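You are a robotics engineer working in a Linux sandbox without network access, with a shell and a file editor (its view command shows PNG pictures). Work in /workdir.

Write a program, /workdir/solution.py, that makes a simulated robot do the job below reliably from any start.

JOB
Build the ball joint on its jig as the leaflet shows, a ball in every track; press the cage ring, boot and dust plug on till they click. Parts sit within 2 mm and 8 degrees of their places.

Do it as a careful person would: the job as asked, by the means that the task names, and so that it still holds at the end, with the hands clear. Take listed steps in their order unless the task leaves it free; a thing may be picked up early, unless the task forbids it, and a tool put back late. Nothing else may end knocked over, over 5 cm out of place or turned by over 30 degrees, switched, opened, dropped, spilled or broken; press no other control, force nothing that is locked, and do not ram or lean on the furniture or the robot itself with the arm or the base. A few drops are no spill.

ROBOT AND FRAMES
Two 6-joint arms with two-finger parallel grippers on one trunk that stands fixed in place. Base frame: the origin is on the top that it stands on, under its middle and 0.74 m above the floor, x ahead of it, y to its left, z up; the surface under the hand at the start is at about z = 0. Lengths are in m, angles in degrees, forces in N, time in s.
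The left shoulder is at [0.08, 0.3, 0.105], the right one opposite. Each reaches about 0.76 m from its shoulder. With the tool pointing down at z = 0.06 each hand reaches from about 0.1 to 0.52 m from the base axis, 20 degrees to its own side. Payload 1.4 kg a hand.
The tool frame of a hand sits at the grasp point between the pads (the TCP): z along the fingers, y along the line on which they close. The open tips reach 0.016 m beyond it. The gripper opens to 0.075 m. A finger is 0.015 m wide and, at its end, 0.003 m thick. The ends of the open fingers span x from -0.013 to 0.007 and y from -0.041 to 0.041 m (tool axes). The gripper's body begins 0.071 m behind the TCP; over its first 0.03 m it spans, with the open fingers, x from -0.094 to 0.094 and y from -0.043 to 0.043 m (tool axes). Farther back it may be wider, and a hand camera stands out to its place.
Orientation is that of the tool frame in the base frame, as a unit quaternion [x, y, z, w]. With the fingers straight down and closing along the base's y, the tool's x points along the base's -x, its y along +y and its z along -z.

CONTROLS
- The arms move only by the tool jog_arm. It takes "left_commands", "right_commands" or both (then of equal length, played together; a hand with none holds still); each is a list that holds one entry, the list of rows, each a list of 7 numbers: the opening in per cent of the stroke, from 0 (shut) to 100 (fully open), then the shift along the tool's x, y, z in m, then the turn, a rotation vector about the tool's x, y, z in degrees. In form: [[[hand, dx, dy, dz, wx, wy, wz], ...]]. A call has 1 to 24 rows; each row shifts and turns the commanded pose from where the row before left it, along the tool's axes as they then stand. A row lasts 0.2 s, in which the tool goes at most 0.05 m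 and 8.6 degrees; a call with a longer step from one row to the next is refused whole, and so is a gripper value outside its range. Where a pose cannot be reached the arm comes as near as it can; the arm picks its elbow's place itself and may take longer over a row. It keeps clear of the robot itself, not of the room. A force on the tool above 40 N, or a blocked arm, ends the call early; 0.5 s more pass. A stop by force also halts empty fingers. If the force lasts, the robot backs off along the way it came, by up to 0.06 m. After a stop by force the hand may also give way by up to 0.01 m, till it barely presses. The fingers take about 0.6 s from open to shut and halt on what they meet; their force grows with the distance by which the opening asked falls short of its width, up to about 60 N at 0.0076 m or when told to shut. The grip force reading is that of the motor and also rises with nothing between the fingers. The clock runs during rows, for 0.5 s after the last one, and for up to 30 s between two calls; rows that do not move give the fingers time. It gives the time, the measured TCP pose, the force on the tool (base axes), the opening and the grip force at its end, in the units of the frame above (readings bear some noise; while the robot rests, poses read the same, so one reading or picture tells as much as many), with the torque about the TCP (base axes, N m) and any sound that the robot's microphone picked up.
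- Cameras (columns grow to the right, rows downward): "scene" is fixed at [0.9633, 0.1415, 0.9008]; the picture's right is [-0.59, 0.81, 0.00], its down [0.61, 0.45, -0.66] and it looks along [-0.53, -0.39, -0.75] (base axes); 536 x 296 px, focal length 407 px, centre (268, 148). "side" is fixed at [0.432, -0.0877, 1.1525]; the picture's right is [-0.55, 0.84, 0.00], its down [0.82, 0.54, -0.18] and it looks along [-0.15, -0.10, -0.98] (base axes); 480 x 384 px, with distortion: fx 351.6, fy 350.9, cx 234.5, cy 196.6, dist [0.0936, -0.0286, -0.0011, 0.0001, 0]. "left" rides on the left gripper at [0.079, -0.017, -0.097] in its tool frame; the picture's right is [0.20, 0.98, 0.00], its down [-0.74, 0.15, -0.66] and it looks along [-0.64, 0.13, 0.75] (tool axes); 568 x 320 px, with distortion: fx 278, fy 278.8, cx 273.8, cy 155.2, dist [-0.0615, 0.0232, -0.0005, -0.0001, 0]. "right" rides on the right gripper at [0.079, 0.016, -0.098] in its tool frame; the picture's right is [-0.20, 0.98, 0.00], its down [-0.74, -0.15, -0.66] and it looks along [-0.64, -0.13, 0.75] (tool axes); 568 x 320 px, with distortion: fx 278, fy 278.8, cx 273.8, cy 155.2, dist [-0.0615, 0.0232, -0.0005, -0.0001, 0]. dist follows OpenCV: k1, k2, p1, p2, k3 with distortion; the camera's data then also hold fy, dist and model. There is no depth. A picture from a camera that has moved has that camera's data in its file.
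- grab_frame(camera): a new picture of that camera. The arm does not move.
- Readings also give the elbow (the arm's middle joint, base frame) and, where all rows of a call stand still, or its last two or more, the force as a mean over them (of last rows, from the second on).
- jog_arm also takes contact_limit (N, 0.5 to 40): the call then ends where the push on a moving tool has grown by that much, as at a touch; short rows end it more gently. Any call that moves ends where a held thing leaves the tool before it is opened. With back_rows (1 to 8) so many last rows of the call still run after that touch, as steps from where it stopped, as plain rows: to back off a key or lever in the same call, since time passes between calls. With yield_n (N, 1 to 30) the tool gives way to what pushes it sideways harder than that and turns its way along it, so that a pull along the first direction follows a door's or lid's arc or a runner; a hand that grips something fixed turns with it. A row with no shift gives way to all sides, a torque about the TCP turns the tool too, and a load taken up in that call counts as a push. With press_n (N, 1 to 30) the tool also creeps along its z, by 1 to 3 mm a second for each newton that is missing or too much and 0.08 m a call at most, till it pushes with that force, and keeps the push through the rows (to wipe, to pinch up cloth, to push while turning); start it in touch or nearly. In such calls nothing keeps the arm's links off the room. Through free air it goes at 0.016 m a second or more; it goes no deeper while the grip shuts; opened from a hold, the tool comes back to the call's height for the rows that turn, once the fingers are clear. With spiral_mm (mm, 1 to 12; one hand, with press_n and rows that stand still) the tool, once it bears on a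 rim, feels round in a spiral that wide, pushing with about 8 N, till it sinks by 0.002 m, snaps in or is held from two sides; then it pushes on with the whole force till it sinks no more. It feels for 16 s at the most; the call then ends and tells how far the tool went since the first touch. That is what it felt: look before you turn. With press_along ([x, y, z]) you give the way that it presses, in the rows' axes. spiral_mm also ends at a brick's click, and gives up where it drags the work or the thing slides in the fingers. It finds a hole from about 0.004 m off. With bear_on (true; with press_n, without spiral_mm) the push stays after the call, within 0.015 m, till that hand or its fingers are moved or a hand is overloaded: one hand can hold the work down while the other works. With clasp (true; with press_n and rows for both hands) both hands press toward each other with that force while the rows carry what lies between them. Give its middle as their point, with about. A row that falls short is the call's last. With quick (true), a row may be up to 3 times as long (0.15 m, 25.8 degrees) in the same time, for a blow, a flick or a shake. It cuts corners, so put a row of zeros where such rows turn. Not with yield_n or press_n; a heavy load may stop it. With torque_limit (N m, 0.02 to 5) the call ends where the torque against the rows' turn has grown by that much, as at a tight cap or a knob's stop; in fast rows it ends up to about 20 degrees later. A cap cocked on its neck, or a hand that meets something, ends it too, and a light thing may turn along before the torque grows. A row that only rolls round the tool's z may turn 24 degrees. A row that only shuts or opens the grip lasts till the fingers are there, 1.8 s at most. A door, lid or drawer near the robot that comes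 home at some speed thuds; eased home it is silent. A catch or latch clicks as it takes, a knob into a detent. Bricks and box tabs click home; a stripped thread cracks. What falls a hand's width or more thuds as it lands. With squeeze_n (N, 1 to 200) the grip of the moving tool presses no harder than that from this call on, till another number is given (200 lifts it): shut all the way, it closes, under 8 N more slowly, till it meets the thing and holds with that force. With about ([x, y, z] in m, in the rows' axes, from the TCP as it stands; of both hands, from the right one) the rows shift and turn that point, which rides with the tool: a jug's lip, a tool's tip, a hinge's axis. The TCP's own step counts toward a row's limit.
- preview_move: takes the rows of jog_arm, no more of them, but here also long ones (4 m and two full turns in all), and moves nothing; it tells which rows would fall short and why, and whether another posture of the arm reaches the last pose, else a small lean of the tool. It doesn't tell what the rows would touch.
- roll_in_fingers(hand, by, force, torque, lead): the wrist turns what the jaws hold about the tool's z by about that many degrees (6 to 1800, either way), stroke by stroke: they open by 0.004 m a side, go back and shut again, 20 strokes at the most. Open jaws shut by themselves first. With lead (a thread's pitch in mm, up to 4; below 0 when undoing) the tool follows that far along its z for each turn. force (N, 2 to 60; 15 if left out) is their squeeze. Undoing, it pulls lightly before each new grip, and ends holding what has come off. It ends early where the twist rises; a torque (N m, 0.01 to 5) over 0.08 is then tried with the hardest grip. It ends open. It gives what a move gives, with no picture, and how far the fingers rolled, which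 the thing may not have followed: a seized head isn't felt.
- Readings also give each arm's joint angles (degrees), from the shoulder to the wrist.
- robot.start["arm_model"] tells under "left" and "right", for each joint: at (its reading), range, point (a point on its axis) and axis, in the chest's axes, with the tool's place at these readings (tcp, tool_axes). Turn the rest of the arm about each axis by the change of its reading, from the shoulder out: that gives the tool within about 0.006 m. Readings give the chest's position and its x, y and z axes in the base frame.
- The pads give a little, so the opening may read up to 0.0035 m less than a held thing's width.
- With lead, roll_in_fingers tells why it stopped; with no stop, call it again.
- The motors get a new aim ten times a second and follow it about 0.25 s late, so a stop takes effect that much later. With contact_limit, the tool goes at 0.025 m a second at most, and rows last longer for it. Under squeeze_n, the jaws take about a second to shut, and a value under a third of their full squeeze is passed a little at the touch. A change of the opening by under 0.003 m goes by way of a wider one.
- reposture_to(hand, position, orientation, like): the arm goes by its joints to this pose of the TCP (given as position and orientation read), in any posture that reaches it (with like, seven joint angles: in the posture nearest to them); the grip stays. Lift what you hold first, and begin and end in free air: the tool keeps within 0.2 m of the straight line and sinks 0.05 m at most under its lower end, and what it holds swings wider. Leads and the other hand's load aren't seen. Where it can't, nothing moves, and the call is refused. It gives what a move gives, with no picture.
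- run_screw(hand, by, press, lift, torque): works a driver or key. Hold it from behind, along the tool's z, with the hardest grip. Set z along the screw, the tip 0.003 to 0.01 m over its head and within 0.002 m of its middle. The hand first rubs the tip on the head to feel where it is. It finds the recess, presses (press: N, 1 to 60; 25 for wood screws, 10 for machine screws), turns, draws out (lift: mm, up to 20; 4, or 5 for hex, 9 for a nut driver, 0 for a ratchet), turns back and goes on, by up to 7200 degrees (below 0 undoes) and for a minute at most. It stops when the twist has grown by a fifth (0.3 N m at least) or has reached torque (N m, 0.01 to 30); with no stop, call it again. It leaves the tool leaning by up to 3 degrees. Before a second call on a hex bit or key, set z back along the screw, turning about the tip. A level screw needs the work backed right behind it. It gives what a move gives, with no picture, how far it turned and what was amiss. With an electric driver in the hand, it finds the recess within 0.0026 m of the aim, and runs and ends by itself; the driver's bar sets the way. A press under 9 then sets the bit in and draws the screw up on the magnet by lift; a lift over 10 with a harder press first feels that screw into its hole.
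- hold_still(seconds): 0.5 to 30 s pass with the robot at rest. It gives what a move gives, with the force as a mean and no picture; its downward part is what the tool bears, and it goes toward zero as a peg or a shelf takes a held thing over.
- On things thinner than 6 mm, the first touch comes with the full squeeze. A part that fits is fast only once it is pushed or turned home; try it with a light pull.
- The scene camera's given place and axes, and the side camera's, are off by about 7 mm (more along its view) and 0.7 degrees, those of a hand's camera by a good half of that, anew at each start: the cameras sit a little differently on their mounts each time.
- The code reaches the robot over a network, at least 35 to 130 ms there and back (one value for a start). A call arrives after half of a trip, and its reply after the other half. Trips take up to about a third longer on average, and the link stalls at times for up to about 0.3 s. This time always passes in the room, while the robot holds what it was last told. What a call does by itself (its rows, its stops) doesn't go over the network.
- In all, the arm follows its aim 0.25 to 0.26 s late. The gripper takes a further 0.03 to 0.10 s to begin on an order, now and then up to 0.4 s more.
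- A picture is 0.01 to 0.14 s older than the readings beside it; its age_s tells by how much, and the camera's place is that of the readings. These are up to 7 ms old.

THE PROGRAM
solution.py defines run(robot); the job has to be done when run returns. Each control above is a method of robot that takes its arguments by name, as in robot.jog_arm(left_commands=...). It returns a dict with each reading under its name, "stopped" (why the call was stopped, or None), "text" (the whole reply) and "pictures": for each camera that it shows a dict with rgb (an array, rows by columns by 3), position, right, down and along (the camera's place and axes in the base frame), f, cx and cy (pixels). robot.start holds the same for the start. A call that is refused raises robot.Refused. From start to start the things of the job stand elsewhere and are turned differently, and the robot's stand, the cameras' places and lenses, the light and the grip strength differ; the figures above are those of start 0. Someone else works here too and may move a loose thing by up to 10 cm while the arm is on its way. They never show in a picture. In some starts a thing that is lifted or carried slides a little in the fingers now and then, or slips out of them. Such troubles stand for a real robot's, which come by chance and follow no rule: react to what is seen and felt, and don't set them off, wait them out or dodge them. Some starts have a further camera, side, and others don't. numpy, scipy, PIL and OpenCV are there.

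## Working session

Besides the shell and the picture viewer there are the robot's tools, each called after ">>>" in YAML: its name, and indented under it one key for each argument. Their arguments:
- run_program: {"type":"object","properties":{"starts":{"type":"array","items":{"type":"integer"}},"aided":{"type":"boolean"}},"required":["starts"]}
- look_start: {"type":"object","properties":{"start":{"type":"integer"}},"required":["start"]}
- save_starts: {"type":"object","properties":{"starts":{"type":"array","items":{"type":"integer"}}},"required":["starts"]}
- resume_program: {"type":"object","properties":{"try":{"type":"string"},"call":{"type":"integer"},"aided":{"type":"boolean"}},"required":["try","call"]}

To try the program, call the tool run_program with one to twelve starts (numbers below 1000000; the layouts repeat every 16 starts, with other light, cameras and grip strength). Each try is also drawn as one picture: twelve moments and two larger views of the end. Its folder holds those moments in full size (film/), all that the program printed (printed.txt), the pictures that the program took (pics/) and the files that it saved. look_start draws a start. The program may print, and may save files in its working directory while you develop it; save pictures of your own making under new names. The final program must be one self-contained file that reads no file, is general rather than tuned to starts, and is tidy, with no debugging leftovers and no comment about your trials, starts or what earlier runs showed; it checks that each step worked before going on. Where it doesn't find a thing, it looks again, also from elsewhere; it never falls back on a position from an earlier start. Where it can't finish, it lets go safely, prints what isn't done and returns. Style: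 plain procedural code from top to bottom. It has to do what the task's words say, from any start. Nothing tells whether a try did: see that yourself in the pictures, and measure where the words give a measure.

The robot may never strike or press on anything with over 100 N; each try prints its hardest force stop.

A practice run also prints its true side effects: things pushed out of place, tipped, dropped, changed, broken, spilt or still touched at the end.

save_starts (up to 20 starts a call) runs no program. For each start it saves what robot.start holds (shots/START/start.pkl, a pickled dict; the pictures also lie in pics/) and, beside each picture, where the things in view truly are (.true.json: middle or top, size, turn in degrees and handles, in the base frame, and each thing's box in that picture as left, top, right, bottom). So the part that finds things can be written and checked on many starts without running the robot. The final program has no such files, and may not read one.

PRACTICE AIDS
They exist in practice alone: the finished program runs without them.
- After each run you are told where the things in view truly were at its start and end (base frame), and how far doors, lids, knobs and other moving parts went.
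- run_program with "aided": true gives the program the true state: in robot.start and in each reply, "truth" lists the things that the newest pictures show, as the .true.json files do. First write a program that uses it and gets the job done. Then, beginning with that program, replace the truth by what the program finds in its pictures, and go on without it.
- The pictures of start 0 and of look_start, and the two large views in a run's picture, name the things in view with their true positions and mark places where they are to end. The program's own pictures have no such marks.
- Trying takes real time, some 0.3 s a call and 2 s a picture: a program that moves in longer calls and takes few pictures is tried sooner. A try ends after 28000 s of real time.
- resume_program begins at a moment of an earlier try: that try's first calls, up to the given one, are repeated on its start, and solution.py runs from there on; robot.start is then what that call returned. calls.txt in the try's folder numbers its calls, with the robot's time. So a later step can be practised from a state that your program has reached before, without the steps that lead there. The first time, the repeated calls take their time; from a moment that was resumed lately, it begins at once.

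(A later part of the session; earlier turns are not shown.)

```bash
cd /workdir && cat src/p12*.py src/p13*.py
```

```text
# ---------------------------------------------------------------- putting a part in its place

SNAPPING = ("cage ring", "boot", "dust plug")
TOLERANCES = {"inner race": 1.3 * MM, "ball": 1.5 * MM, "outer race": 0.8 * MM}


def easiest_hold(job, hand, places, costs_at):
    """The place, turned within the held part's symmetry, that is easiest to reach; None if none can be."""
    thing = job[hand]["held"]
    kind, turns = thing["kind"], turn("z", np.arange(0, 2 * np.pi - 1e-6, SHAPES[thing["kind"]]["period"] or 15 * DEG))
    holds_ = turns @ inverse(thing["in_tool"])
    if kind == "ball":
        holds_ = grasps(kind).reshape(-1, 4, 4)
        holds_[:, :3, 3] = [0, 0, BALL] - holds_[:, :3, :3] @ apply(thing["in_tool"], [0, 0, BALL])
    costs = np.array([costs_at(place, holds_) for place in places])
    if not np.isfinite(costs).any():
        return None
    which, how = np.unravel_index(costs.argmin(), costs.shape)
    if kind == "ball":
        thing["in_tool"] = inverse(holds_[how])
        return places[which]
    return places[which] @ turns[how]


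def tool_for(job, hand, seat, height):
    """The tool's pose with the held part's foot that high over a seat, which is given relative to the jig."""
    return jig_pose(job) @ seat @ shift(z=height) @ inverse(job[hand]["held"]["in_tool"])


def off_seat(job, hand, seat):
    """The held part's pose relative to its seat."""
    return inverse(jig_pose(job) @ seat) @ true_tool(job, hand) @ job[hand]["held"]["in_tool"]


def carry(job, hand, seat, height, lowest):
    """Bring the held part to a height over a seat, from where it can go on down to the lowest height."""
    goal, down = (joints_for(hand, tool_for(job, hand, seat, z)) for z in (height, lowest))
    take_turn(job, hand, goal[None])
    if joint_room(np.array([goal, down])).min() < 0 or not travel(job, hand, goal, GENTLE, onward=[down]):
        bar(job, hand, np.nan_to_num(goal, nan=9.0))
        raise Mishap("there is no clear way for the %s" % job[hand]["held"]["kind"])


def let_go(job, hand, place, pose, rise):
    """Take the load off the arm, open the fingers a little and lift them away."""
    thing = job[hand]["held"]
    go_straight(job, hand, true_tool(job, hand), SLOW, push=0)
    set_grip(job, hand, GRIPS[thing["kind"]][1] * MM + 6 * MM)
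    job[hand]["held"], job["released"], thing["place"] = None, thing if place == "jig" else None, place
    set_pose(job, thing, pose)
    lift(job, hand, rise)
    chart_obstacles(job)


def set_down(job, hand, spot=None):
    """Put the held part on a free spot of the bench."""
    thing, here = job[hand]["held"], true_tool(job, hand)[:3, 3]
    kind, over = thing["kind"], CLUTTER + MARGIN
    spots = [spot] if spot is not None else sorted(free_spots(job, kind), key=lambda spot: np.linalg.norm(spot[:3, 3] - here))[:8]
    spot = easiest_hold(job, hand, spots, lambda spot, holds_: pose_costs(job, hand, spot @ holds_, over, open_width(kind)))
    if spot is None:
        raise Trouble("there is no room to set the %s down" % kind)
    seat = inverse(jig_pose(job)) @ spot
    carry(job, hand, seat, over, 0.0)
    go_straight(job, hand, tool_for(job, hand, seat, 4 * MM), SLOW)
    thing["borne"] = False
    go_straight(job, hand, tool_for(job, hand, seat, -1.5 * MM), SLOW, push=0)
    thing["merit"] = 0.5
    let_go(job, hand, "bench", spot, pick_rise(dict(thing, pose=spot)))


def check_both(job, hand):
    """Measure the held part and the jig in one picture."""
    view = look(job, hand)
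    check_held(job, hand, view)
    return check_jig(job, hand, view)


def glance_past(job, hand):
    """Step aside to see the jig past the held part."""
    here = true_tool(job, hand)
    for side in (-0.08, 0.08):
        goal = joints_for(hand, here @ shift(y=side))
        if joint_room(goal) > 0 and travel(job, hand, goal, GENTLE, effort=0) and check_jig(job, hand):
            return


def line_up(job, hand, seat, height, tolerance):
    """Bring the held part over its seat, looking at both, till it is within the tolerance."""
    for _ in range(4):
        go_straight(job, hand, tool_for(job, hand, seat, height), SLOW)
        settle(job, hand, tool_for(job, hand, seat, height), tolerance)
        check_both(job, hand)
        off = off_seat(job, hand, seat)
        note(job, "off %s %.1f tilt %.1f" % (off[:3, 3] / MM, yaw_of(off) / DEG, tilt_of(off) / DEG), None, None)
        if np.linalg.norm(off[:2, 3]) < 1.4 * tolerance and tilt_of(off) < 1.5 * DEG:
            return


def feel_round(job, hand, seat, radius):
    """Bear lightly on the rim and slide the part round in a small circle, twisting it to and fro."""
    height, keyed = off_seat(job, hand, seat)[2, 3], SHAPES[job[hand]["held"]["kind"]]["period"] > 0
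    angles = np.linspace(0, 2 * np.pi, 13)
    seats = [seat @ shift(radius * np.cos(a), radius * np.sin(a)) @ turn("z", keyed * radius / 0.03 * np.sin(2 * a)) for a in angles]
    path = joints_for(hand, np.array([tool_for(job, hand, place, height) for place in seats + [seat]]))
    if joint_room(path).min() < 0:
        raise Mishap("a pose is out of the %s arm's reach" % hand)
    follow(job, hand, path, SLOW / 3, push=3.0)


def lower_in(job, hand, seat, height, entered):
    """Lower the held part to a height, feeling round till its foot is below the height entered."""
    go_straight(job, hand, tool_for(job, hand, seat, height), SLOW / 2, push=0)
    for radius in (0.0, 1.0 * MM, 1.8 * MM, 2.6 * MM):
        if radius:
            feel_round(job, hand, seat, radius)
            go_straight(job, hand, tool_for(job, hand, seat, max(height, off_seat(job, hand, seat)[2, 3] - 3 * MM)), SLOW, push=0)
        check_both(job, hand)
        off = off_seat(job, hand, seat)
        note(job, "down %s %.1f tilt %.1f of %.1f %s" % (off[:3, 3] / MM, yaw_of(off) / DEG, tilt_of(off) / DEG, height / MM, job["heard"]), None, None)
        if off[2, 3] < entered or "snap" in job["heard"]:
            return
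    raise Mishap("the %s does not go in" % job[hand]["held"]["kind"])


def press_home(job, hand, seat, sits):
    """Press harder step by step till the part is heard to snap in."""
    for force in (5.0, 9.0, 14.0, 20.0, 26.0):
        if "snap" in job["heard"]:
            break
        go_straight(job, hand, tool_for(job, hand, seat, sits), SLOW, push=force)
        note(job, "press %.0f %s %s" % (force, off_seat(job, hand, seat)[:3, 3] / MM, job["heard"]), None, None)
    if "snap" not in job["heard"]:
        raise Mishap("the %s did not click" % job[hand]["held"]["kind"])


def mount_part(job, hand):
    """Carry the held part to the jig and put it in its place."""
    thing = job[hand]["held"]
    kind = thing["kind"]
    sits, meets, over = np.array(HEIGHTS[kind]) * MM
    seat = easiest_hold(job, hand, free_seats(job, kind), lambda seat, holds_: seat_costs(job, hand, kind, seat, holds_))
    if seat is None:
        set_down(job, hand)
        raise Mishap("the %s has to be taken anew" % kind)
    carry(job, hand, seat, over, release_height(kind, inverse(thing["in_tool"])))
    if not check_both(job, hand):
        glance_past(job, hand)
        carry(job, hand, seat, over, release_height(kind, inverse(thing["in_tool"])))
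    settle(job, hand, tool_for(job, hand, seat, over), 2 * MM)
    line_up(job, hand, seat, meets + 3 * MM, TOLERANCES.get(kind, 0.6 * MM))
    job["heard"], loose = "", release_height(kind, inverse(thing["in_tool"]))
    if kind == "ball":
        go_straight(job, hand, tool_for(job, hand, seat, loose), SLOW, push=0)
    elif kind in SNAPPING:
        lower_in(job, hand, seat, max(sits, meets - 6 * MM), max(sits + 1.5 * MM, meets - 2.5 * MM))
        press_home(job, hand, seat, sits)
    else:
        lower_in(job, hand, seat, loose - (loose == sits) * MM, loose + 1.7 * MM)
    thing["borne"] = False
    let_go(job, hand, "jig", jig_pose(job) @ seat @ shift(z=sits), over - loose)


# ---------------------------------------------------------------- checking the work

def sheen(job, view, seat):
    """Above 0 if a track shows the busy sheen of a ball, below 0 if it looks empty, 0 if the view does not tell."""
    middle = apply(jig_pose(job) @ seat, [0, 0, HEIGHTS["ball"][0] * MM + BALL])
    toward, things = view["camera"][:3, 3] - middle, [thing for thing in job["things"] if thing["kind"] != "ball"]
    disc = np.array([(a, b) for a in range(-7, 8) for b in range(-7, 8) if a * a + b * b < 51]) * 0.07
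    cap = middle + BALL * unit(0.9 * unit(unit(toward) + [0, 0, 1]) + disc @ np.linalg.svd([toward])[2][1:])
    race = apply(jig_pose(job), circle(37.3, RACE_TOP / MM + 1)[:, :3] * MM)
    cap, race = (project(view, points[in_sight(view, points, things)]) for points in (cap, race))
    if len(cap) < 0.7 * len(disc) or len(race) < 10 or np.linalg.norm(toward) > 0.17 and unit(toward)[2] < 0.7:
        return 0.0
    energy, blue = sample(view["energy"], cap), view["tones"][..., 2]
    return np.mean(energy / (energy + 300)) + np.percentile(sample(blue, cap), 90) / np.median(sample(blue, race)) - 1.5


def filled_tracks(job, hand, seats, belief):
    """Those of the tracks that hold a ball. The views add to the belief till it is firm for each."""
    votes = np.full(len(seats), belief)
    for view in jig_views(job, hand):
        votes += [sheen(job, view, seat) for seat in seats]
        note(job, "tracks %s" % votes, view, None)
        if (abs(votes) > 0.2).all():
            break
    return [seat for seat, vote in zip(seats, votes) if vote > 0]


def is_seated(kind, off):
    """Whether a part is in its place, given its pose relative to that."""
    period = SHAPES[kind]["period"]
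    turned = period and abs(wrap(yaw_of(off), period)) > 6 * DEG
    return np.linalg.norm(off[:2, 3]) < 2.8 * MM and abs(off[2, 3]) < 2.8 * MM and tilt_of(off) < 4 * DEG and not turned


def sits_right(job, hand, thing):
    """Whether a part is seen in the place over which it was let go."""
    kind = thing["kind"]
    if kind == "ball":
        return bool(filled_tracks(job, hand, [upright(thing["from_jig"], 0.0)], 0.1))
    for view in jig_views(job, hand):
        fit = locate(view, thing, spread((1, 1, 2), (1, 1, 3)), others_than(job, thing))
        note(job, "mounted " + kind, view, fit)
        if fit is not None and fit["score"] > LEAST_SCORE[kind] - 0.05 and is_seated(kind, inverse(thing["pose"]) @ fit["pose"]):
            return True
    return False


def search_jig(job, hand, kind):
    """Look for a lost part on the jig. It may have dropped into its place, or be perched there and have to be taken anew."""
    sits, meets, _ = np.array(HEIGHTS[kind]) * MM
    seats = free_seats(job, kind)
    if kind == "ball":
        for seat in filled_tracks(job, hand, seats, -0.1) if mounted(job, "inner race") else []:
            job["things"].append(set_pose(job, {"kind": kind, "place": "jig"}, jig_pose(job) @ seat @ shift(z=sits)))
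        return
    leans = [np.eye(4)] + [turn("z", a) @ turn("x", 12 * DEG) @ turn("z", -a) for a in np.arange(6) * SIXTH]
    variants = [lean @ heading for lean in leans for heading in headings(kind, 10 * DEG) or [np.eye(4)]]
    for view in jig_views(job, hand):
        mark_bare(job, view)
        part = {"kind": kind, "place": "bench", "merit": 0.3, "pose": jig_pose(job) @ seats[0] @ shift(z=meets)}
        fit = locate(view, part, spread((8, 8, 8), (5, 5, 5)), mounted(job), variants=variants)
        note(job, "perched " + kind, view, fit)
        if part_merit(view, kind, fit) > 0:
            place = jig_pose(job) @ seats[0] @ shift(z=sits)
            home = is_seated(kind, inverse(place) @ fit["pose"]) and (kind not in SNAPPING or "snap" in job["heard"])
            job["things"].append(set_pose(job, dict(part, place="jig"), place) if home else set_pose(job, part, fit["pose"]))
            return


def check_released(job):
    """Account for the part that last left the fingers: it sits in its place, or it has to be sought."""
    thing = job["released"]
    if thing["place"] != "jig" or not sits_right(job, thing["hand"], thing):
        print("the %s is not in its place" % thing["kind"])
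        thing["place"] = "unknown"
        forget(job, thing)
        suspect(job, thing["pose"][:3, 3], 0.2 if thing["kind"] == "ball" else 0.1)
        if np.linalg.norm((thing["pose"] - jig_pose(job))[:2, 3]) < 0.15:
            search_jig(job, thing["hand"], thing["kind"])
    job["released"] = None


# ---------------------------------------------------------------- the job

ORDER = ["outer race", "ball cage", "inner race"] + ["ball"] * 6 + ["cage ring", "boot", "dust plug"]


def still_to_fit(job):
    kinds = list(ORDER)
    for thing in job["things"][1:]:
        if thing["place"] == "jig":
            kinds.remove(thing["kind"])
    return kinds


def recover(job):
    """After a mishap: note what has slipped out of the fingers, and lift the working hand clear."""
    for hand in [hand for hand in SIDE if "calibrated" in job[hand] and not job[hand]["parked"]]:
        send_commands(job, hand, [], SLOW, rest=3)
        thing = job[hand]["held"]
        if thing is not None and job[hand]["opening"] < 5 * MM:
            refresh(job)
            forget(job, thing)
            job[hand]["held"], job["released"] = None, thing
        lift_clear(job, hand)


def fit_part(job, kind, aside=False):
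    """Get one part into its place, or only the balls on the plate aside, trying again after each mishap."""
    failures, done = 0, len(mounted(job))
    for _ in range(20):
        try:
            hand = next((hand for hand in SIDE if job[hand]["held"]), None)
            if hand is not None and (aside or failures % 3 == 0):
                set_down(job, hand)
                hand = None
            if hand is None and job["released"] is not None:
                check_released(job)
            if len(mounted(job)) > done or aside and not on_plate(job):
                return
            if hand is None:
                hand, spot = take(job, kind, aside)
                failures = 0
                if spot is not None:
                    set_down(job, hand, spot)
                    continue
            mount_part(job, hand)
        except Mishap as mishap:
            print("trying again:", mishap)
            failures += 1
            for _ in range(3):
                with suppress(Mishap):
                    recover(job)
                    break
    raise Trouble("the %s could not be fitted" % kind)


def prepare(job):
    """Find the jig, correct the nearer arm by it, look the bench over, and take balls off the jig's plate."""
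    start_filter(job)
    start_arms(job)
    hand = find_jig(job)
    start_chart(job)
    start_search(job)
    take_turn(job, hand)
    for _ in range(6):
        if missing(job):
            search_once(job, [hand])
    with suppress(Trouble):
        fit_part(job, "ball", aside=True)


def stand_clear(job):
    """Set down what is still held and draw the arms that have worked back from the jig."""
    for hand in SIDE:
        if job[hand]["held"] is not None:
            set_down(job, hand)
        if "calibrated" in job[hand] and not job[hand]["parked"]:
            park(job, hand)


def run(robot):
    job = {"robot": robot, "things": [], "heard": "", "released": None, "dice": np.random.default_rng(1)}
    try:
        prepare(job)
        while still_to_fit(job):
            fit_part(job, still_to_fit(job)[0])
        print("the ball joint is built")
    except (Trouble, robot.Refused) as trouble:
        print("stopped: %s. Not fitted: %s" % (trouble, ", ".join(still_to_fit(job))))
    try:
        stand_clear(job)
    except (Trouble, robot.Refused) as trouble:
        print("the arms could not be drawn back:", trouble)
```

```bash
cd /workdir && cat src/p06*.py src/p07*.py
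```

```text
# ---------------------------------------------------------------- moving an arm
#
# A joint follows its command like a spring with friction. So each command leads the wanted angle by
# the friction in the direction of travel, by what the wanted push bends the joint, and by a bias that
# is learnt from where the joint came to rest.

FRICTION = np.array([0.3, 0.62, 0.47, 0.6, 0.52, 0.42]) * DEG
STIFFNESS = np.array([80.0, 80.0, 80.0, 10.0, 10.0, 10.0])
WEIGHTS = {"outer race": 4.2, "inner race": 2.0, "boot": 0.8}
FAST, GENTLE, SLOW = 0.04, 0.02, 0.008


def read_joints(hand, reply):
    pose = tool_pose(hand, np.delete(reply[hand + "_joint angles"], 2) * DEG)
    pose[:3, 3] = reply[hand + "_position"]
    return joints_for(hand, pose)


def start_arms(job):
    for hand in SIDE:
        joints = read_joints(hand, job["robot"].start)
        job[hand] = {"joints": joints, "command": joints, "bias": np.zeros(6), "slack": np.zeros(6), "lead": np.zeros(6),
                     "grip": 100.0, "held": None, "parked": False, "barred": np.full((1, 6), 9.0)}
    take_readings(job, job["robot"].start)


def take_readings(job, reply):
    job["heard"] += str(reply.get("heard") or "")
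    for hand in SIDE:
        arm, joints = job[hand], read_joints(hand, reply)
        travel = joints - arm["joints"]
        let_drift(job, hand, abs(travel))
        arm.update(joints=joints, slack=np.clip(arm["slack"] + travel / (0.15 * DEG), -1, 1), opening=reply[hand + "_opening"])


def jacobian(hand, joints):
    """Motion of the tool (shift and turn in base axes) with each joint."""
    poses = tool_pose(hand, joints + np.vstack([np.zeros(6), np.eye(6) * 1e-6]))
    turns = Rotation.from_matrix(poses[1:, :3, :3] @ poses[0, :3, :3].T).as_rotvec()
    return np.c_[poses[1:, :3, 3] - poses[0, :3, 3], turns].T * 1e6


def weight(hand, joints, thing):
    """The wrench with which the tool holds a thing up."""
    if thing is None or not thing["borne"]:
        return np.zeros(6)
    force = np.array([0, 0, WEIGHTS.get(thing["kind"], 0.0)])
    return np.r_[force, np.cross(tool_pose(hand, joints)[:3, :3] @ thing["in_tool"][:3, 3], force)]


def filled(corners, step=3 * DEG):
    """Postures at short steps along joint angles from corner to corner."""
    return np.vstack([np.linspace(a, b, int(abs(b - a).max() / step) + 2)[:-1] for a, b in zip(corners, corners[1:])] + [corners[-1]])


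def rows_through(job, hand, stops):
    """The robot's rows that lead from the first of these commanded postures through the others."""
    poses = tool_pose(hand, np.array(stops))
    steps = [pose_to_step(inverse(a) @ b) for a, b in zip(poses, poses[1:])]
    return [[float(v) for v in np.r_[job[hand]["grip"], step[:3], step[3:] / DEG]] for step in steps]


def bar(job, hand, joints):
    """Remember a posture that the robot will not take."""
    job[hand]["barred"] = np.vstack([job[hand]["barred"], joints])


def robot_allows(job, hand, corners):
    """Ask the robot whether it would go this way, for it keeps clear of itself by rules of its own."""
    arm, path = job[hand], filled(corners, DEG)
    stops = path[np.linspace(0, len(path) - 1, 25).astype(int)[1:]]
    rows = rows_through(job, hand, np.vstack([arm["command"], stops - joint_errors(job, hand) + arm["bias"]]))
    try:
        text = job["robot"].preview_move(**{hand + "_commands": [rows]})["text"]
    except job["robot"].Refused:
        return False
    short = re.search(r"fall short: row (\d+)", text)
    if short:
        bar(job, hand, stops[[int(short.group(1)) - 1] + [-1] * ("no clear posture" in text)])
    return not short


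def send_commands(job, hand, stretches, pace, rest=0):
    """Lead the arm's command through stretches of joint angles."""
    arm, stops = job[hand], [job[hand]["command"]]
    for stretch in stretches:
        dense = filled(np.vstack([stops[-1], stretch]), 1.5 * DEG)
        poses = tool_pose(hand, dense)
        turned = Rotation.from_matrix(poses[1:, :3, :3] @ poses[:-1, :3, :3].transpose(0, 2, 1)).magnitude()
        turned = np.maximum(turned, abs(np.diff(dense, axis=0)).max(1)) / min(8 * DEG, 5 * pace)
        effort = np.r_[0, np.cumsum(np.maximum(np.linalg.norm(np.diff(poses[:, :3, 3], axis=0), axis=1) / pace, turned))]
        marks = np.linspace(0, effort[-1], int(effort[-1]) + 2)[1:]
        stops += list(np.array([np.interp(marks, effort, angles) for angles in dense.T]).T)
    stops += [stops[-1]] * rest
    rows = rows_through(job, hand, stops)
    for first in range(0, len(rows), 24):
        reply = job["robot"].jog_arm(**{hand + "_commands": [rows[first:first + 24]]})
        take_readings(job, reply)
        arm["command"] = stops[min(first + 24, len(rows))]
        if reply["stopped"] or "out of reach" in reply["text"]:
            aim = arm["command"] + joint_errors(job, hand)
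            arm.update(command=arm["joints"] + arm["bias"], lead=np.zeros(6))
            if "out of reach" in reply["text"]:
                bar(job, hand, aim)
                raise OutOfReach("the %s arm fell short" % hand)
            raise Mishap("the %s arm was stopped (%s)" % (hand, reply["stopped"]))


def follow(job, hand, path, pace, push=None):
    """Go along a path of true joint angles; in touch with something, push is the force with which to bear down on it."""
    arm = job[hand]
    lead, furthest, commands = arm["lead"].copy(), true_joints(job, hand), []
    for joints in path:
        moves = abs(joints - furthest) > 0.06 * DEG
        lead, furthest = np.where(moves, np.sign(joints - furthest), lead), np.where(moves, joints, furthest)
        errors = joint_errors(job, hand, slack=np.where(abs(lead) == 1, lead, arm["slack"]))
        wrench = weight(hand, joints, arm["held"]) - [0, 0, push or 0, 0, 0, 0]
        commands.append(joints - errors + arm["bias"] + FRICTION * lead + jacobian(hand, joints).T @ wrench / STIFFNESS)
        if len(commands) == 1:
            take_up = arm["command"] + 0.8 * FRICTION * (lead - arm["lead"])
    before = arm["joints"]
    send_commands(job, hand, [take_up, commands] if len(path) > 1 else [commands], pace)
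    moved = abs(arm["joints"] - before) > 0.08 * DEG
    arm["lead"], arm["slack"] = lead, np.where(moved & (len(path) > 1) & (abs(lead) == 1), lead, arm["slack"])
    if push is None:
        miss = path[-1] - true_joints(job, hand)
        arm["bias"] = arm["bias"] + np.where(moved, 0.35, np.where(miss * lead > 0, 0.7, 0)) * miss


def straight_path(hand, start, end):
    """Joint angles along the straight way between two tool poses."""
    step = pose_to_step(inverse(start) @ end)
    count = int(max(np.linalg.norm(step[:3]) / (6 * MM), np.linalg.norm(step[3:]) / (4 * DEG))) + 1
    return joints_for(hand, np.array([start @ step_to_pose(step * k / count) for k in range(1, count + 1)]))


def set_grip(job, hand, opening):
    job[hand]["grip"] = float(np.clip(opening / STROKE * 100, 0, 100))
    send_commands(job, hand, [], SLOW, rest=1)


def settle(job, hand, pose, tolerance=0.6 * MM, tries=5):
    """Correct what is left between the tool and a pose near by, in free air."""
    for _ in range(tries):
        joints, tool = true_joints(job, hand), true_tool(job, hand)
        miss = pose[:3, 3] - tool[:3, 3]
        turned = np.linalg.norm(pose_to_step(inverse(tool) @ pose)[3:]) > 0.6 * DEG
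        if not turned and np.linalg.norm(miss * [1, 1, 0.5]) < tolerance:
            return
        if turned:
            joints = joints_for(hand, pose)
        else:
            joints[:3] += np.linalg.solve(jacobian(hand, joints)[:3, :3], miss)
        if joint_room(joints) < 0:
            raise Mishap("a pose is out of the %s arm's reach" % hand)
        follow(job, hand, [joints], SLOW)


# ---------------------------------------------------------------- keeping clear of things
#
# The chart is a grid over the bench, square to the jig, that marks where bare bench has been seen.
# Whatever else lies in front of the jig or beside it counts as low clutter. Whatever lies behind it
# counts as a leaflet, whose face leans back from the last bare place, and then comes the wall.

CELL, CHART_SIZE = 0.004, 401
LEAFLET_LINE, WALL_LINE, LEAFLET_SLOPE = 0.17, 0.47, 1.75
CLUTTER, BOOT_HIGH = 0.04, 0.075
LEVELS = np.array([CLUTTER, BOOT_HIGH, 0.11, 0.15, 0.19, 0.23, 0.275, 2.0])
MARGIN = 0.012
OTHER_ARM, LEAFLET_AND_WALL, BODY, BARRED = 2, slice(3, 5), slice(6, 9), 9


def start_chart(job):
    steps = (np.arange(CHART_SIZE) - CHART_SIZE // 2) * CELL
    local = np.dstack([*np.meshgrid(steps, steps, indexing="ij"), np.zeros((CHART_SIZE, CHART_SIZE))])
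    job["chart"] = {"local": local, "bare": np.zeros((CHART_SIZE, CHART_SIZE), bool)}
    chart_obstacles(job)


def chart_obstacles(job):
    """For each level, the distance of each cell from what may stand that high; below 0 inside."""
    chart = job["chart"]
    depth, clear, points = chart["local"][..., 0], chart["bare"].copy(), apply(jig_pose(job), chart["local"])[..., :2]
    for thing in standing(job):
        clear |= np.linalg.norm(points - thing["pose"][:2, 3], axis=2) < SHAPES[thing["kind"]]["radius"] + 8 * MM
    covered = ndimage.binary_opening(~clear, np.ones((3, 3)), border_value=1)
    by_arms = np.min([np.linalg.norm(points - shoulder(hand)[:2], axis=2) for hand in SIDE], 0) < 0.11
    wide = ndimage.binary_opening(covered & (depth > LEAFLET_LINE) & ~by_arms, np.ones((12, 5)))
    front = np.where(wide, depth, np.inf).min(0)
    leaflet = np.where((depth >= front) & ~by_arms, np.clip((depth - front) * LEAFLET_SLOPE, CLUTTER + MM, 0.27), 0)
    boots = [thing for thing in job["things"] if thing["kind"] == "boot"]
    high = covered & ((np.linalg.norm(chart["local"], axis=2) > 0.5) | (not boots))
    for boot in boots:
        high |= (np.linalg.norm(points - boot["pose"][:2, 3], axis=2) < 0.145) & (boot["place"] == "bench")
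    tall = np.where(depth > WALL_LINE, 2.0, leaflet)
    layers = [covered] + [tall > below for below in LEVELS[:-1]] + [high]
    chart["distances"] = np.dstack([cv2.distanceTransform(np.uint8(~layer), cv2.DIST_L2, 5).clip(0, 999)
                                    - cv2.distanceTransform(np.uint8(layer), cv2.DIST_L2, 5) for layer in layers]) * CELL


def chart_cells(job, points):
    cells = np.round(apply(inverse(jig_pose(job)), points)[..., :2] / CELL).astype(int) + CHART_SIZE // 2
    return tuple(np.moveaxis(np.clip(cells, 0, CHART_SIZE - 1), -1, 0))


def standing(job):
    return [thing for thing in job["things"] if thing["place"] != "hand"]


def upright_distance(aside, above):
    """Distance from an upright body, given how far a point is beside it and above it."""
    return np.hypot(np.maximum(aside, 0), np.maximum(above, 0)) + np.minimum(np.maximum(aside, above), 0)


def load_spheres(thing):
    """Spheres in the tool frame that enclose a held thing."""
    if thing is None:
        return None
    spheres, bottom = [], 0.0
    for _, _, radius, top in SHAPES[thing["kind"]]["hull"]:
        size = min(radius, (top - bottom) / 2)
        count = int(np.ceil(np.pi * (radius - size) / size)) + 1
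        angles = np.arange(count) * 2 * np.pi / count
        spheres += [((radius - size) * np.cos(a), (radius - size) * np.sin(a), (top + bottom) / 2, size * 1.15) for a in angles]
        bottom = top
    return np.c_[apply(thing["in_tool"], np.array(spheres)[:, :3]), np.array(spheres)[:, 3]]


def gaps(job, hand, joints, opening, held=None, skip=()):
    """Clearance of each posture (rows) from each obstacle (columns).

    The columns: charted clutter, the room that moved things may take up, the other arm, the leaflet,
    the wall, the bench, three for the robot's own body, the barred postures, and each known thing.
    """
    middles, radii, link = arm_spheres(hand, joints, opening, load_spheres(held))
    heights, outer = middles[..., 2], link > 0

    def from_spheres(others, sizes, which):
        between = np.linalg.norm(middles[:, which, None] - others[..., None, :, :], axis=3)
        return (between - radii[which, None] - sizes).min((1, 2))

    def from_cylinders(cylinders):
        x, y, radius, top = np.array(cylinders).T
        aside = np.hypot(middles[:, outer, :1] - x, middles[:, outer, 1:2] - y) - radius
        return (upright_distance(aside, heights[:, outer, None] - top) - radii[outer, None]).min((1, 2))

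    if "chart" in job:
        aside = job["chart"]["distances"][chart_cells(job, middles)]
        apart = upright_distance(aside, heights[..., None] - np.r_[LEVELS, BOOT_HIGH]) - radii[:, None]
        columns = [apart[:, outer, 0].min(1), np.minimum(apart[..., -1], heights - radii - CLUTTER)[:, outer].min(1),
                   apart[:, :, 1:-2].min((1, 2)), apart[..., -2].min(1)]
    else:
        columns = [(heights - radii - BOOT_HIGH)[:, outer].min(1)] * 2 + [np.ones(len(heights))] * 2
    other = OTHER[hand]
    other_middles, other_radii, _ = arm_spheres(other, true_joints(job, other), job[other]["opening"])
    pole = beads((0, 0, 60, 32), (-200, 0, 560, 45), 16)
    columns.insert(OTHER_ARM, from_spheres(other_middles[0], other_radii + (0.01 if "calibrated" in job[other] else 0.02), link >= 0))
    columns += [(heights - radii).min(1) + MARGIN,
                from_spheres(pole[:, :3], pole[:, 3], link >= 0),
                from_spheres(middles[:, link == 0], radii[link == 0] - MARGIN, link == 3),
                from_cylinders([(0, 0, 0.055, 0.055)] + [(*shoulder(side)[:2], 0.052, 0.15) for side in SIDE]),
                np.linalg.norm((np.atleast_2d(joints)[:, None] - job[hand]["barred"]) * [1, 1, 1, 0.6, 0.6, 0.3], axis=2).min(1) / 4 - 0.015]
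    for thing in standing(job):
        if not any(thing is skipped for skipped in skip):
            hull = SHAPES[thing["kind"]]["hull"]
            columns.append(from_cylinders(np.c_[apply(thing["pose"], hull[:, :3] * [1, 1, 0])[:, :2], hull[:, 2], hull[:, 3] + thing["pose"][2, 3]]))
    return np.array(columns).T


def is_clear(job, hand, corners):
    """Whether a route keeps its margin, or at least gains room from its two ends on."""
    path = filled(corners)
    if joint_room(path).min() < min(DEG, joint_room(path[[0, -1]]).min() - 1e-6):
        return False
    room = gaps(job, hand, path, job[hand]["opening"], job[hand]["held"])
    gone = np.r_[0, np.cumsum(np.linalg.norm(np.diff(tool_pose(hand, path)[:, :3, 3], axis=0), axis=1))][:, None]
    gain = np.where(np.arange(room.shape[1]) < 2, 0.25, np.where(room[0] < -0.02, 0.0, 0.06))
    return bool((room >= np.minimum(MARGIN, np.minimum(room[0] + gain * gone, room[-1] + gain * (gone[-1] - gone)) - 2 * MM)).all())


def raised(hand, joints, height):
    """Posture with the tool at least that high, drawn toward the shoulder as far as that takes."""
    pose = tool_pose(hand, joints)
    inward = np.r_[(shoulder(hand) - pose[:3, 3])[:2], 0]
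    for part in np.arange(0, 0.5, 0.05):
        lifted = joints_for(hand, shift(*(inward * part + [0, 0, max(height - pose[2, 3], 0)])) @ pose)
        if joint_room(lifted) > 2 * DEG:
            return lifted
    return joints


def routes(job, hand, goal, effort):
    """Corners of ways from the arm's posture to the goal, the plainer ones first."""
    start = true_joints(job, hand)
    yield [start, goal]
    for height in (0.06, 0.075, 0.09, 0.11, 0.13, 0.15, 0.17):
        yield [start, raised(hand, start, height), raised(hand, goal, height), goal]
    ends = [raised(hand, joints, tool_pose(hand, joints)[2, 3] + 0.04) for joints in (start, goal)]
    bank = job[hand]["bank"]
    detour = (abs(bank - start) + abs(bank - goal)) @ [2, 1.5, 1.5, 1, 1, 0.4]
    for k, via in enumerate(bank[np.argsort(detour * job["dice"].uniform(1, 1.5, len(bank)))[:effort]]):
        yield [start, *ends[:1][:k % 2], via, *ends[1:][:k // 2 % 2], goal]


def travel(job, hand, goal, pace=FAST, effort=150, onward=()):
    """Move to a posture by a clear way, if the robot can then go on through the onward postures; else False."""
    for corners in routes(job, hand, goal, effort):
        if is_clear(job, hand, corners):
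            if robot_allows(job, hand, [*corners, *onward]):
                for start, end in zip(corners, corners[1:]):
                    if abs(end - start).max() > 1e-6:
                        follow(job, hand, filled([start, end])[1:], pace)
                return True
            if gaps(job, hand, np.array([goal, *onward]), 0.0)[:, BARRED].min() < 0:
                break
    return False


def posture_bank(job, hand, count=9000):
    """Many postures with the hand well above the bench, to look from and to pass through."""
    radius, bearing, height, heading, pitch = job["dice"].uniform(
        [0.12, -np.pi, 0.085, -110 * DEG, -25 * DEG], [0.52, np.pi, 0.21, 110 * DEG, 25 * DEG], (count, 5)).T
    poses = pointing(bearing + heading, pitch)
    poses[:, :3, 3] = np.c_[shoulder(hand)[:2] + radius[:, None] * np.c_[np.cos(bearing), np.sin(bearing)], height]
    joints = joints_for(hand, poses)
    return joints[joint_room(joints) > 7 * DEG]
```

```bash
cd /workdir && cat src/p08*.py src/p10*.py
```

```text
# ---------------------------------------------------------------- finding the jig

NEARLY_SHUT = 0.003
JIG_FLOOR = spread(0.15, 0.12)


def bird_view(view, image, corner, size, z, cell):
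    """An image of the view as seen from above at the height z; rows run along x, columns along y."""
    x, y = np.meshgrid(corner[0] + np.arange(size[0]) * cell, corner[1] + np.arange(size[1]) * cell, indexing="ij")
    return sample(image, project(view, np.dstack([x, y, np.full(x.shape, z)])))


def peaks(scores, count, apart):
    """Cells of the highest local maxima."""
    cells = np.argwhere((scores == ndimage.maximum_filter(scores, apart)) & (scores > 0))
    return cells[np.argsort(-scores[tuple(cells.T)])[:count]]


def blue_plates(views):
    """Poses, up to a quarter turn, at which the views show something like the jig's blue plate; best first."""
    corner, cell, seen = np.array([-0.3, -0.7]), 0.004, 0
    for view in views:
        red, green, blue = cv2.split(view["rgb"].astype(np.float32))
        seen = seen + bird_view(view, np.float32((blue > 1.35 * red) & (blue > 1.1 * green) & (blue > 45)), corner, (300, 350), 0.01, cell)
    x, y = np.meshgrid(*[np.arange(-28, 29) * cell] * 2, indexing="ij")
    angles, scores = np.arange(0, 90, 5) * DEG, []
    for a in angles:
        edge = np.maximum(abs(x * np.cos(a) + y * np.sin(a)), abs(y * np.cos(a) - x * np.sin(a)))
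        plate, middle, round_it = (edge < 0.059) & (np.hypot(x, y) > 0.043), np.hypot(x, y) < 0.03, (edge > 0.064) & (edge < 0.085)
        scores.append(cv2.filter2D(seen, -1, np.float32(plate / plate.sum() - 0.7 * middle / middle.sum() - round_it / round_it.sum())))
    best, which = np.max(scores, 0), np.argmax(scores, 0)
    poses = [shift(*(corner + found * cell)) @ turn("z", angles[which[tuple(found)]])
             for found in peaks(best, 4, 61) if best[tuple(found)] > 0.12]
    return [pose for pose in poses if min(np.linalg.norm(pose[:3, 3] - shoulder(hand)) for hand in SIDE) < 0.6]


def label_contrast(view, pose):
    """How much less blue the plate is where its label belongs than on the opposite side."""
    strip = np.array([(x, y, 10) for x in (-52, -50, -48) for y in range(-26, 27, 4)]) * MM
    shares = []
    for points in (apply(pose, strip), apply(pose, strip * [-1, 1, 1])):
        points = points[in_sight(view, points, [{"kind": "jig", "pose": pose}])]
        red, _, blue = sample(view["rgb"], project(view, points)).astype(float).T
        shares.append(np.mean(blue > 1.35 * red + 8) if len(points) > 8 else 0.5)
    return shares[1] - shares[0]


def refresh(job):
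    """Bring the things' poses up to date; they are kept relative to the jig, or to the tool that holds them."""
    for thing in job["things"]:
        thing["pose"] = true_tool(job, thing["hand"]) @ thing["in_tool"] if thing["place"] == "hand" else jig_pose(job) @ thing["from_jig"]


def set_pose(job, thing, pose):
    thing.update(pose=pose, from_jig=inverse(jig_pose(job)) @ pose)
    return thing


def sightings(job, hand, postures, points):
    """Which points each posture's camera has in its picture beside the shut fingers, their distances and steepness."""
    cameras = tool_pose(hand, postures) @ mount(job, hand)
    offsets = points - cameras[:, None, :3, 3]
    lens = job[hand]["lens"]
    pixels = project(lens, offsets @ cameras[:, :3, :3])
    distances = np.linalg.norm(offsets, axis=2)
    seen = in_picture(lens, pixels, 16) & (sample(lens["blind"], pixels, cv2.INTER_NEAREST) == 0)
    return seen, distances, -offsets[..., 2] / distances


def go_to_best(job, hand, postures, merits, tries=25):
    """Move to the best of the postures that is free and can be reached."""
    order = np.argsort(-merits)[:400]
    order = order[merits[order] > 0]
    if len(order):
        free = gaps(job, hand, postures[order], job[hand]["opening"], job[hand]["held"]).min(1) > MARGIN
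        for index in order[free][:tries]:
            if travel(job, hand, postures[index], effort=20):
                return True
    return False


def jig_merits(job, hand, postures, pose):
    """How well each posture shows a jig at this pose."""
    marks = np.array([(x, y, 10) for x in (-62, 0, 62) for y in (-62, 0, 62)] + [(0, 0, 50)]) * MM
    seen, distances, steepness = sightings(job, hand, postures, apply(pose, marks))
    return seen.mean(1) ** 4 * np.minimum(steepness[:, 4], 0.8) / np.maximum(distances[:, 4], 0.2)


def check_jig(job, hand, view=None, variants=None):
    """Correct the readings by the jig, with what is mounted on it, in a picture."""
    view = look(job, hand) if view is None else view
    refresh(job)
    jig, relative = job["things"][0], seen_by(job, hand, lambda state: jig_pose(job, state))
    mounted = [thing for thing in job["things"][1:] if thing["place"] == "jig"]
    others = [thing for thing in job["things"] if thing["place"] != "jig"]
    fit = locate(view, jig, uncertainty(job, relative) + JIG_FLOOR, others, mounted, variants)
    note(job, "jig", view, fit)
    if fit is None or fit["points"] < 25 or fit["score"] < (0.5 if fit["points"] >= 60 else 0.6):
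        return False
    learn(job, view, fit, relative, JIG_FLOOR)
    refresh(job)
    return True


def recognise_jig(job, hand):
    """Look for the jig in a new picture of this hand and take its place into the filter."""
    view, best = look(job, hand), (0.0, None)
    for rough in blue_plates([view]):
        for quarter in turn("z", np.arange(2) * np.pi / 2):
            fit = locate(view, {"kind": "jig", "pose": rough @ quarter}, spread((5, 5, 10), (3, 3, 4)), variants=list(turn("z", np.arange(-6, 7, 3) * DEG)))
            if fit is not None and fit["score"] > 0.58 and fit["points"] > 200:
                contrast = label_contrast(view, fit["pose"])
                note(job, "recognise %.2f" % contrast, view, fit)
                if abs(contrast) > 0.3 and fit["score"] + abs(contrast) > best[0]:
                    best = fit["score"] + abs(contrast), fit["pose"] @ turn("z", np.pi * (contrast < 0))
    if best[1] is None:
        return False
    job["state"][JIG_PLACE] = best[1][0, 3], best[1][1, 3], yaw_of(best[1])
    job["things"] = [{"kind": "jig", "place": "jig", "from_jig": np.eye(4)}]
    return check_jig(job, hand, view, list(turn("z", np.arange(-4, 5, 2) * DEG)))


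def wake(job, hand):
    """Get an arm ready for use: find its camera's mount and shut the fingers, so that they hide little."""
    arm = job[hand]
    if "bank" in arm:
        return
    set_grip(job, hand, STROKE)
    if not any(learn_mount(job, hand) for _ in range(2)):
        print("the %s camera did not find its fingers; going on with its nominal place" % hand)
    set_grip(job, hand, NEARLY_SHUT)
    view = look(job, hand)
    arm["lens"] = dict(view, camera=np.eye(4), blind=cv2.dilate(np.uint8(view["fingers"]), np.ones((15, 15))))
    arm["bank"] = posture_bank(job, hand)
    arm["novelty"] = np.ones(len(arm["bank"]))


def tucked_postures(job, hand):
    """Postures drawn in toward the shoulder along the arm's present bearing, which are safe before anything is known."""
    now = true_tool(job, hand)[:3, 3]
    bearing, poses = np.arctan2(*(now - shoulder(hand))[1::-1]), []
    for radius in (0.14, 0.17, 0.2, 0.24):
        for heading in np.arange(-110, 111, 10) * DEG:
            for pitch in np.arange(-30, 21, 10) * DEG:
                place = shoulder(hand)[:2] + radius * np.array([np.cos(bearing), np.sin(bearing)])
                poses.append(shift(*place, 0.16) @ pointing(bearing + heading, pitch))
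    postures = joints_for(hand, np.array(poses))
    return postures[(joint_room(postures) > 5 * DEG) & (postures[:, 1] > -35 * DEG)]


def find_jig(job):
    """Find the jig roughly with the fixed cameras, then closely with a hand; else look all round with both."""
    robot = job["robot"]
    fixed = [name for name in robot.start["pictures"] if name not in SIDE]
    pictures = [robot.start["pictures"][name] for name in fixed]
    for attempt in range(3):
        places = blue_plates([make_view(picture) for picture in pictures])
        if attempt:
            places += [shift(x, y) for x, y in ((0.3, 0.0), (0.28, 0.25), (0.28, -0.25), (0.45, 0.12), (0.45, -0.12))]
        for place in places:
            hands = sorted(SIDE, key=lambda hand: np.linalg.norm(place[:3, 3] - shoulder(hand)))
            for hand in hands[:1 + min(attempt, 1)]:
                wake(job, hand)
                postures = tucked_postures(job, hand)
                merits = jig_merits(job, hand, postures, place) * job["dice"].uniform(1, 1 + attempt, len(postures))
                if go_to_best(job, hand, postures, merits + 1e-6) and recognise_jig(job, hand):
                    return hand
        pictures = [robot.grab_frame(camera=name)["pictures"][name] for name in fixed]
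    raise Trouble("the jig was not found")


def posture_distances(postures, joints):
    return np.linalg.norm((postures - joints) * [1, 1, 1, 1, 1, 0.6], axis=1)


def calibrate(job, hand, count=5):
    """Look at the jig from postures that differ much, till the arm's errors are known; gives the views."""
    wake(job, hand)
    arm, views, looked_from = job[hand], [], []
    for _ in range(2 * count):
        novelty = np.ones(len(arm["bank"]))
        for earlier in looked_from:
            novelty = np.minimum(novelty, posture_distances(arm["bank"], earlier) / 1.5)
        if not go_to_best(job, hand, arm["bank"], novelty * np.sqrt(jig_merits(job, hand, arm["bank"], jig_pose(job)))):
            break
        looked_from.append(true_joints(job, hand))
        view = look(job, hand)
        if check_jig(job, hand, view, list(turn("z", np.arange(-6, 7, 3) * DEG)) if len(views) < 2 else None):
            views.append((view, inverse(jig_pose(job))))
        if len(views) == count:
            break
    if len(views) < 2:
        raise Trouble("the %s camera could not make out the jig" % hand)
    arm["calibrated"] = True
    return [dict(view, camera=jig_pose(job) @ to_jig @ view["camera"], tool=jig_pose(job) @ to_jig @ view["tool"]) for view, to_jig in views]


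def jig_views(job, hand):
    """Views of the jig, each corrected by it: first from where the hand is, then from other places."""
    bank, novelty = job[hand]["bank"], 1.0
    for moves in range(4):
        if moves and not go_to_best(job, hand, bank, novelty * jig_merits(job, hand, bank, jig_pose(job))):
            return
        novelty = np.minimum(novelty, posture_distances(bank, true_joints(job, hand)))
        view = look(job, hand)
        check_jig(job, hand, view)
        yield view


def note(job, what, view, fit):
    if "note" in job:
        job["note"](what, view, fit)


# ---------------------------------------------------------------- choosing how to hold a part
#
# Per kind: height of the finger tips above the part's foot and width between the pads (mm),
# and the pitches of the tool that will do (degrees).

GRIPS = {"outer race": (10.0, 11.4, range(0, 41, 5)), "ball cage": (8.0, 55.7, range(-10, 46, 5)),
         "inner race": (22.5, 30.3, range(-10, 46, 5)), "ball": (1.2, 15.0, range(-30, 46, 5)),
         "cage ring": (4.5, 55.2, range(-10, 46, 5)), "boot": (52.0, 31.2, range(-10, 51, 5)),
         "dust plug": (15.5, 14.8, range(-10, 46, 5))}
SPARE = 7 * MM


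def grasps(kind):
    """Tool poses in a part's frame: (families, headings, 4, 4). A family differs only by the part's symmetry."""
    height, _, pitches = GRIPS[kind]
    depth = 0.45 * (SHAPES[kind]["height"] / MM - height)
    around = turn("z", np.pi / 2 + np.arange(0, 360, 60 if kind in ("outer race", "ball cage") else 15) * DEG)
    families = []
    for aside in (-33.8, 33.8) if kind == "outer race" else (0.0,):
        for pitch in np.array(pitches) * DEG:
            back = depth * (np.tan(min(41 * DEG - pitch, 50 * DEG)) - np.tan(pitch)) / 2
            tip = np.array([-back, aside, height + 6.6 * abs(np.sin(pitch))]) * MM
            families.append(around @ shift(*tip) @ pointing(0, pitch) @ shift(0.7 * MM, 0, -TIP))
    return np.array(families)


def open_width(kind):
    return GRIPS[kind][1] * MM + 2 * SPARE


def pose_costs(job, hand, poses, rise, opening, skip=()):
    """How awkward it is to come down to each tool pose from that far above; infinite where it cannot be done."""
    flat = poses.reshape(-1, 4, 4)
    joints = joints_for(hand, np.array([shift(z=rise * part) @ flat for part in (0, 0.3, 1)]))
    room, costs = joint_room(joints).min(0), np.full(len(flat), np.inf)
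    fine = room > 3 * DEG
    if fine.any():
        apart = np.array([gaps(job, hand, level[fine], opening, skip=skip) for level in joints])
        clutter, solid = apart[..., 0].min(0), apart[..., 3:].min((0, 2))
        reach = np.linalg.norm(flat[fine, :2, 3] - shoulder(hand)[:2], axis=1)
        costs[fine] = ((np.arccos(-flat[fine, 2, 2]) / (25 * DEG)) ** 2 + 6 * DEG / room[fine] + (reach / 0.45) ** 2
                       + np.clip((0.008 - clutter) / 0.01, 0, 3) + np.where(solid > -0.7 * MM, 3 * MM / (solid.clip(0) + 2 * MM), np.inf)
                       + 3 * (apart[..., LEAFLET_AND_WALL].min((0, 2)) < 0.02)
                       + np.clip((0.022 - apart[..., BODY].min((0, 2))) / 0.006, 0, 4) + 0.5 * (joints[0, fine, 5] / np.pi) ** 2)
    return costs.reshape(poses.shape[:-2])


def pick_rise(thing):
    """How far above its grasp the tool first stops to look."""
    foot, kind = thing["pose"][2, 3], thing["kind"]
    return max(SHAPES[kind]["height"] + 0.02, CLUTTER + 0.015 - foot) - GRIPS[kind][0] * MM


def pick_costs(job, hand, thing):
    return pose_costs(job, hand, thing["pose"] @ grasps(thing["kind"]), pick_rise(thing), open_width(thing["kind"]), [thing])


# ---------------------------------------------------------------- where parts go
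#
# Per kind, heights of the part's foot on the jig (mm): where it sits, where it begins to meet
# the work, and where it passes over it.

HEIGHTS = {"outer race": (20.0, 25.0, 58.0), "ball cage": (25.0, 45.8, 58.0), "inner race": (25.0, 49.0, 58.0),
           "ball": (28.0, 45.8, 68.0), "cage ring": (44.0, 45.8, 68.0), "boot": (39.3, 49.5, 70.0),
           "dust plug": (98.5, 109.0, 120.0)}
TRACK_RADIUS, RACE_TOP = 27.5 * MM, 45.8 * MM


def mounted(job, kind=None):
    return [thing for thing in job["things"] if thing["place"] == "jig" and kind in (None, thing["kind"])]


def free_seats(job, kind):
    """Where such a part's foot belongs, relative to the jig, at the height 0."""
    base = upright(mounted(job, "outer race")[0]["from_jig"], 0.0) if mounted(job, "outer race") else np.eye(4)
    if kind == "ball":
        seats = base @ turn("z", (np.arange(6) + 0.5) * SIXTH) @ shift(TRACK_RADIUS)
        return [seat for seat in seats if all(np.linalg.norm((ball["from_jig"] - seat)[:2, 3]) > 0.01 for ball in mounted(job, "ball"))]
    if kind == "dust plug":
        return [upright(mounted(job, "boot")[0]["from_jig"], 0.0)]
    return [np.eye(4) if kind == "inner race" else base]


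def tip_height(kind, poses):
    """Height of the lowest corner of the finger tips round such a part, at these tool poses."""
    corners = np.array([(x, y * GRIPS[kind][1] / 2, TIP / MM, 1 / MM) for x in (-7.3, 6) for y in (-1, 1)]) * MM
    return (poses[..., 2, :] @ corners.T).min(-1)


def release_height(kind, holds):
    """How low the part's foot gets before the finger tips, at these tool poses in its frame, come near the outer race."""
    return np.maximum(HEIGHTS[kind][0] * MM, (RACE_TOP + 1.2 * MM - tip_height(kind, holds)) * (kind != "outer race"))


def seat_costs(job, hand, kind, seat, holds):
    """Costs of letting a part go over a seat, for tool poses given in the part's frame."""
    poses, loose = jig_pose(job) @ seat @ holds, release_height(kind, holds)
    poses[..., 2, 3] += loose
    return pose_costs(job, hand, poses, HEIGHTS[kind][2] * MM - loose.min(), GRIPS[kind][1] * MM + 6 * MM)


def family_costs(kind, costs):
    """The cost of each family of grasps at its best heading; a ball can be turned any way in the air."""
    return np.full(len(costs), costs.min()) if kind == "ball" else costs.min(1)


def hand_costs(job, hand):
    """It takes time to bring the other arm into play."""
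    return 2.0 if "calibrated" not in job[hand] else 0.7 if job[hand].get("parked") else 0.0


def to_jig_costs(job, hand, kind):
    return np.min([family_costs(kind, seat_costs(job, hand, kind, seat, grasps(kind))) for seat in free_seats(job, kind)], 0)


def free_spots(job, kind):
    """Poses on bare bench with room all round for such a part."""
    room = job["chart"]["distances"][..., 0][chart_cells(job, job["spots"])]
    for thing in standing(job):
        room = np.minimum(room, np.linalg.norm(job["spots"] - thing["pose"][:3, 3], axis=1) - SHAPES[thing["kind"]]["radius"])
    return [shift(*spot) for spot in job["spots"][room > SHAPES[kind]["radius"] + 0.03]]


def plan_move(job, thing, aside=False):
    """The hand and grasp with which to take a thing, and a spot on the bench if it must change hands or grasp there."""
    kind, plans = thing["kind"], []
    taking = {hand: pick_costs(job, hand, thing) + hand_costs(job, hand) for hand in SIDE}
    onward = {hand: to_jig_costs(job, hand, kind) for hand in SIDE}

    def consider(hand, costs, spot=None):
        best = np.unravel_index(costs.argmin(), costs.shape)
        plans.append((costs[best], hand, grasps(kind)[best], spot))

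    for hand in SIDE:
        consider(hand, taking[hand] + onward[hand][:, None] + (np.inf if aside else 0))
    if min(plan[0] for plan in plans) > 16:
        for hand in [hand for hand in SIDE if np.isfinite(taking[hand]).any()]:
            for second in [second for second in SIDE if np.isfinite(onward[second]).any()]:
                def stretch(spot):
                    reaches = [np.linalg.norm(spot[:2, 3] - shoulder(side)[:2]) - 0.3 for side in (hand, second)]
                    return np.dot(reaches, reaches) + 0.1 * np.sum((spot - jig_pose(job))[:2, 3] ** 2)
                for spot in sorted(free_spots(job, kind), key=stretch)[:4]:
                    there = {side: pick_costs(job, side, dict(thing, pose=spot)) for side in (hand, second)}
                    later = (there[second] + onward[second][:, None]).min() + 3
                    consider(hand, taking[hand] + family_costs(kind, there[hand])[:, None] + later, spot)
    best = min(plans, key=lambda plan: plan[0])
    return best[1:] if np.isfinite(best[0]) else None
```

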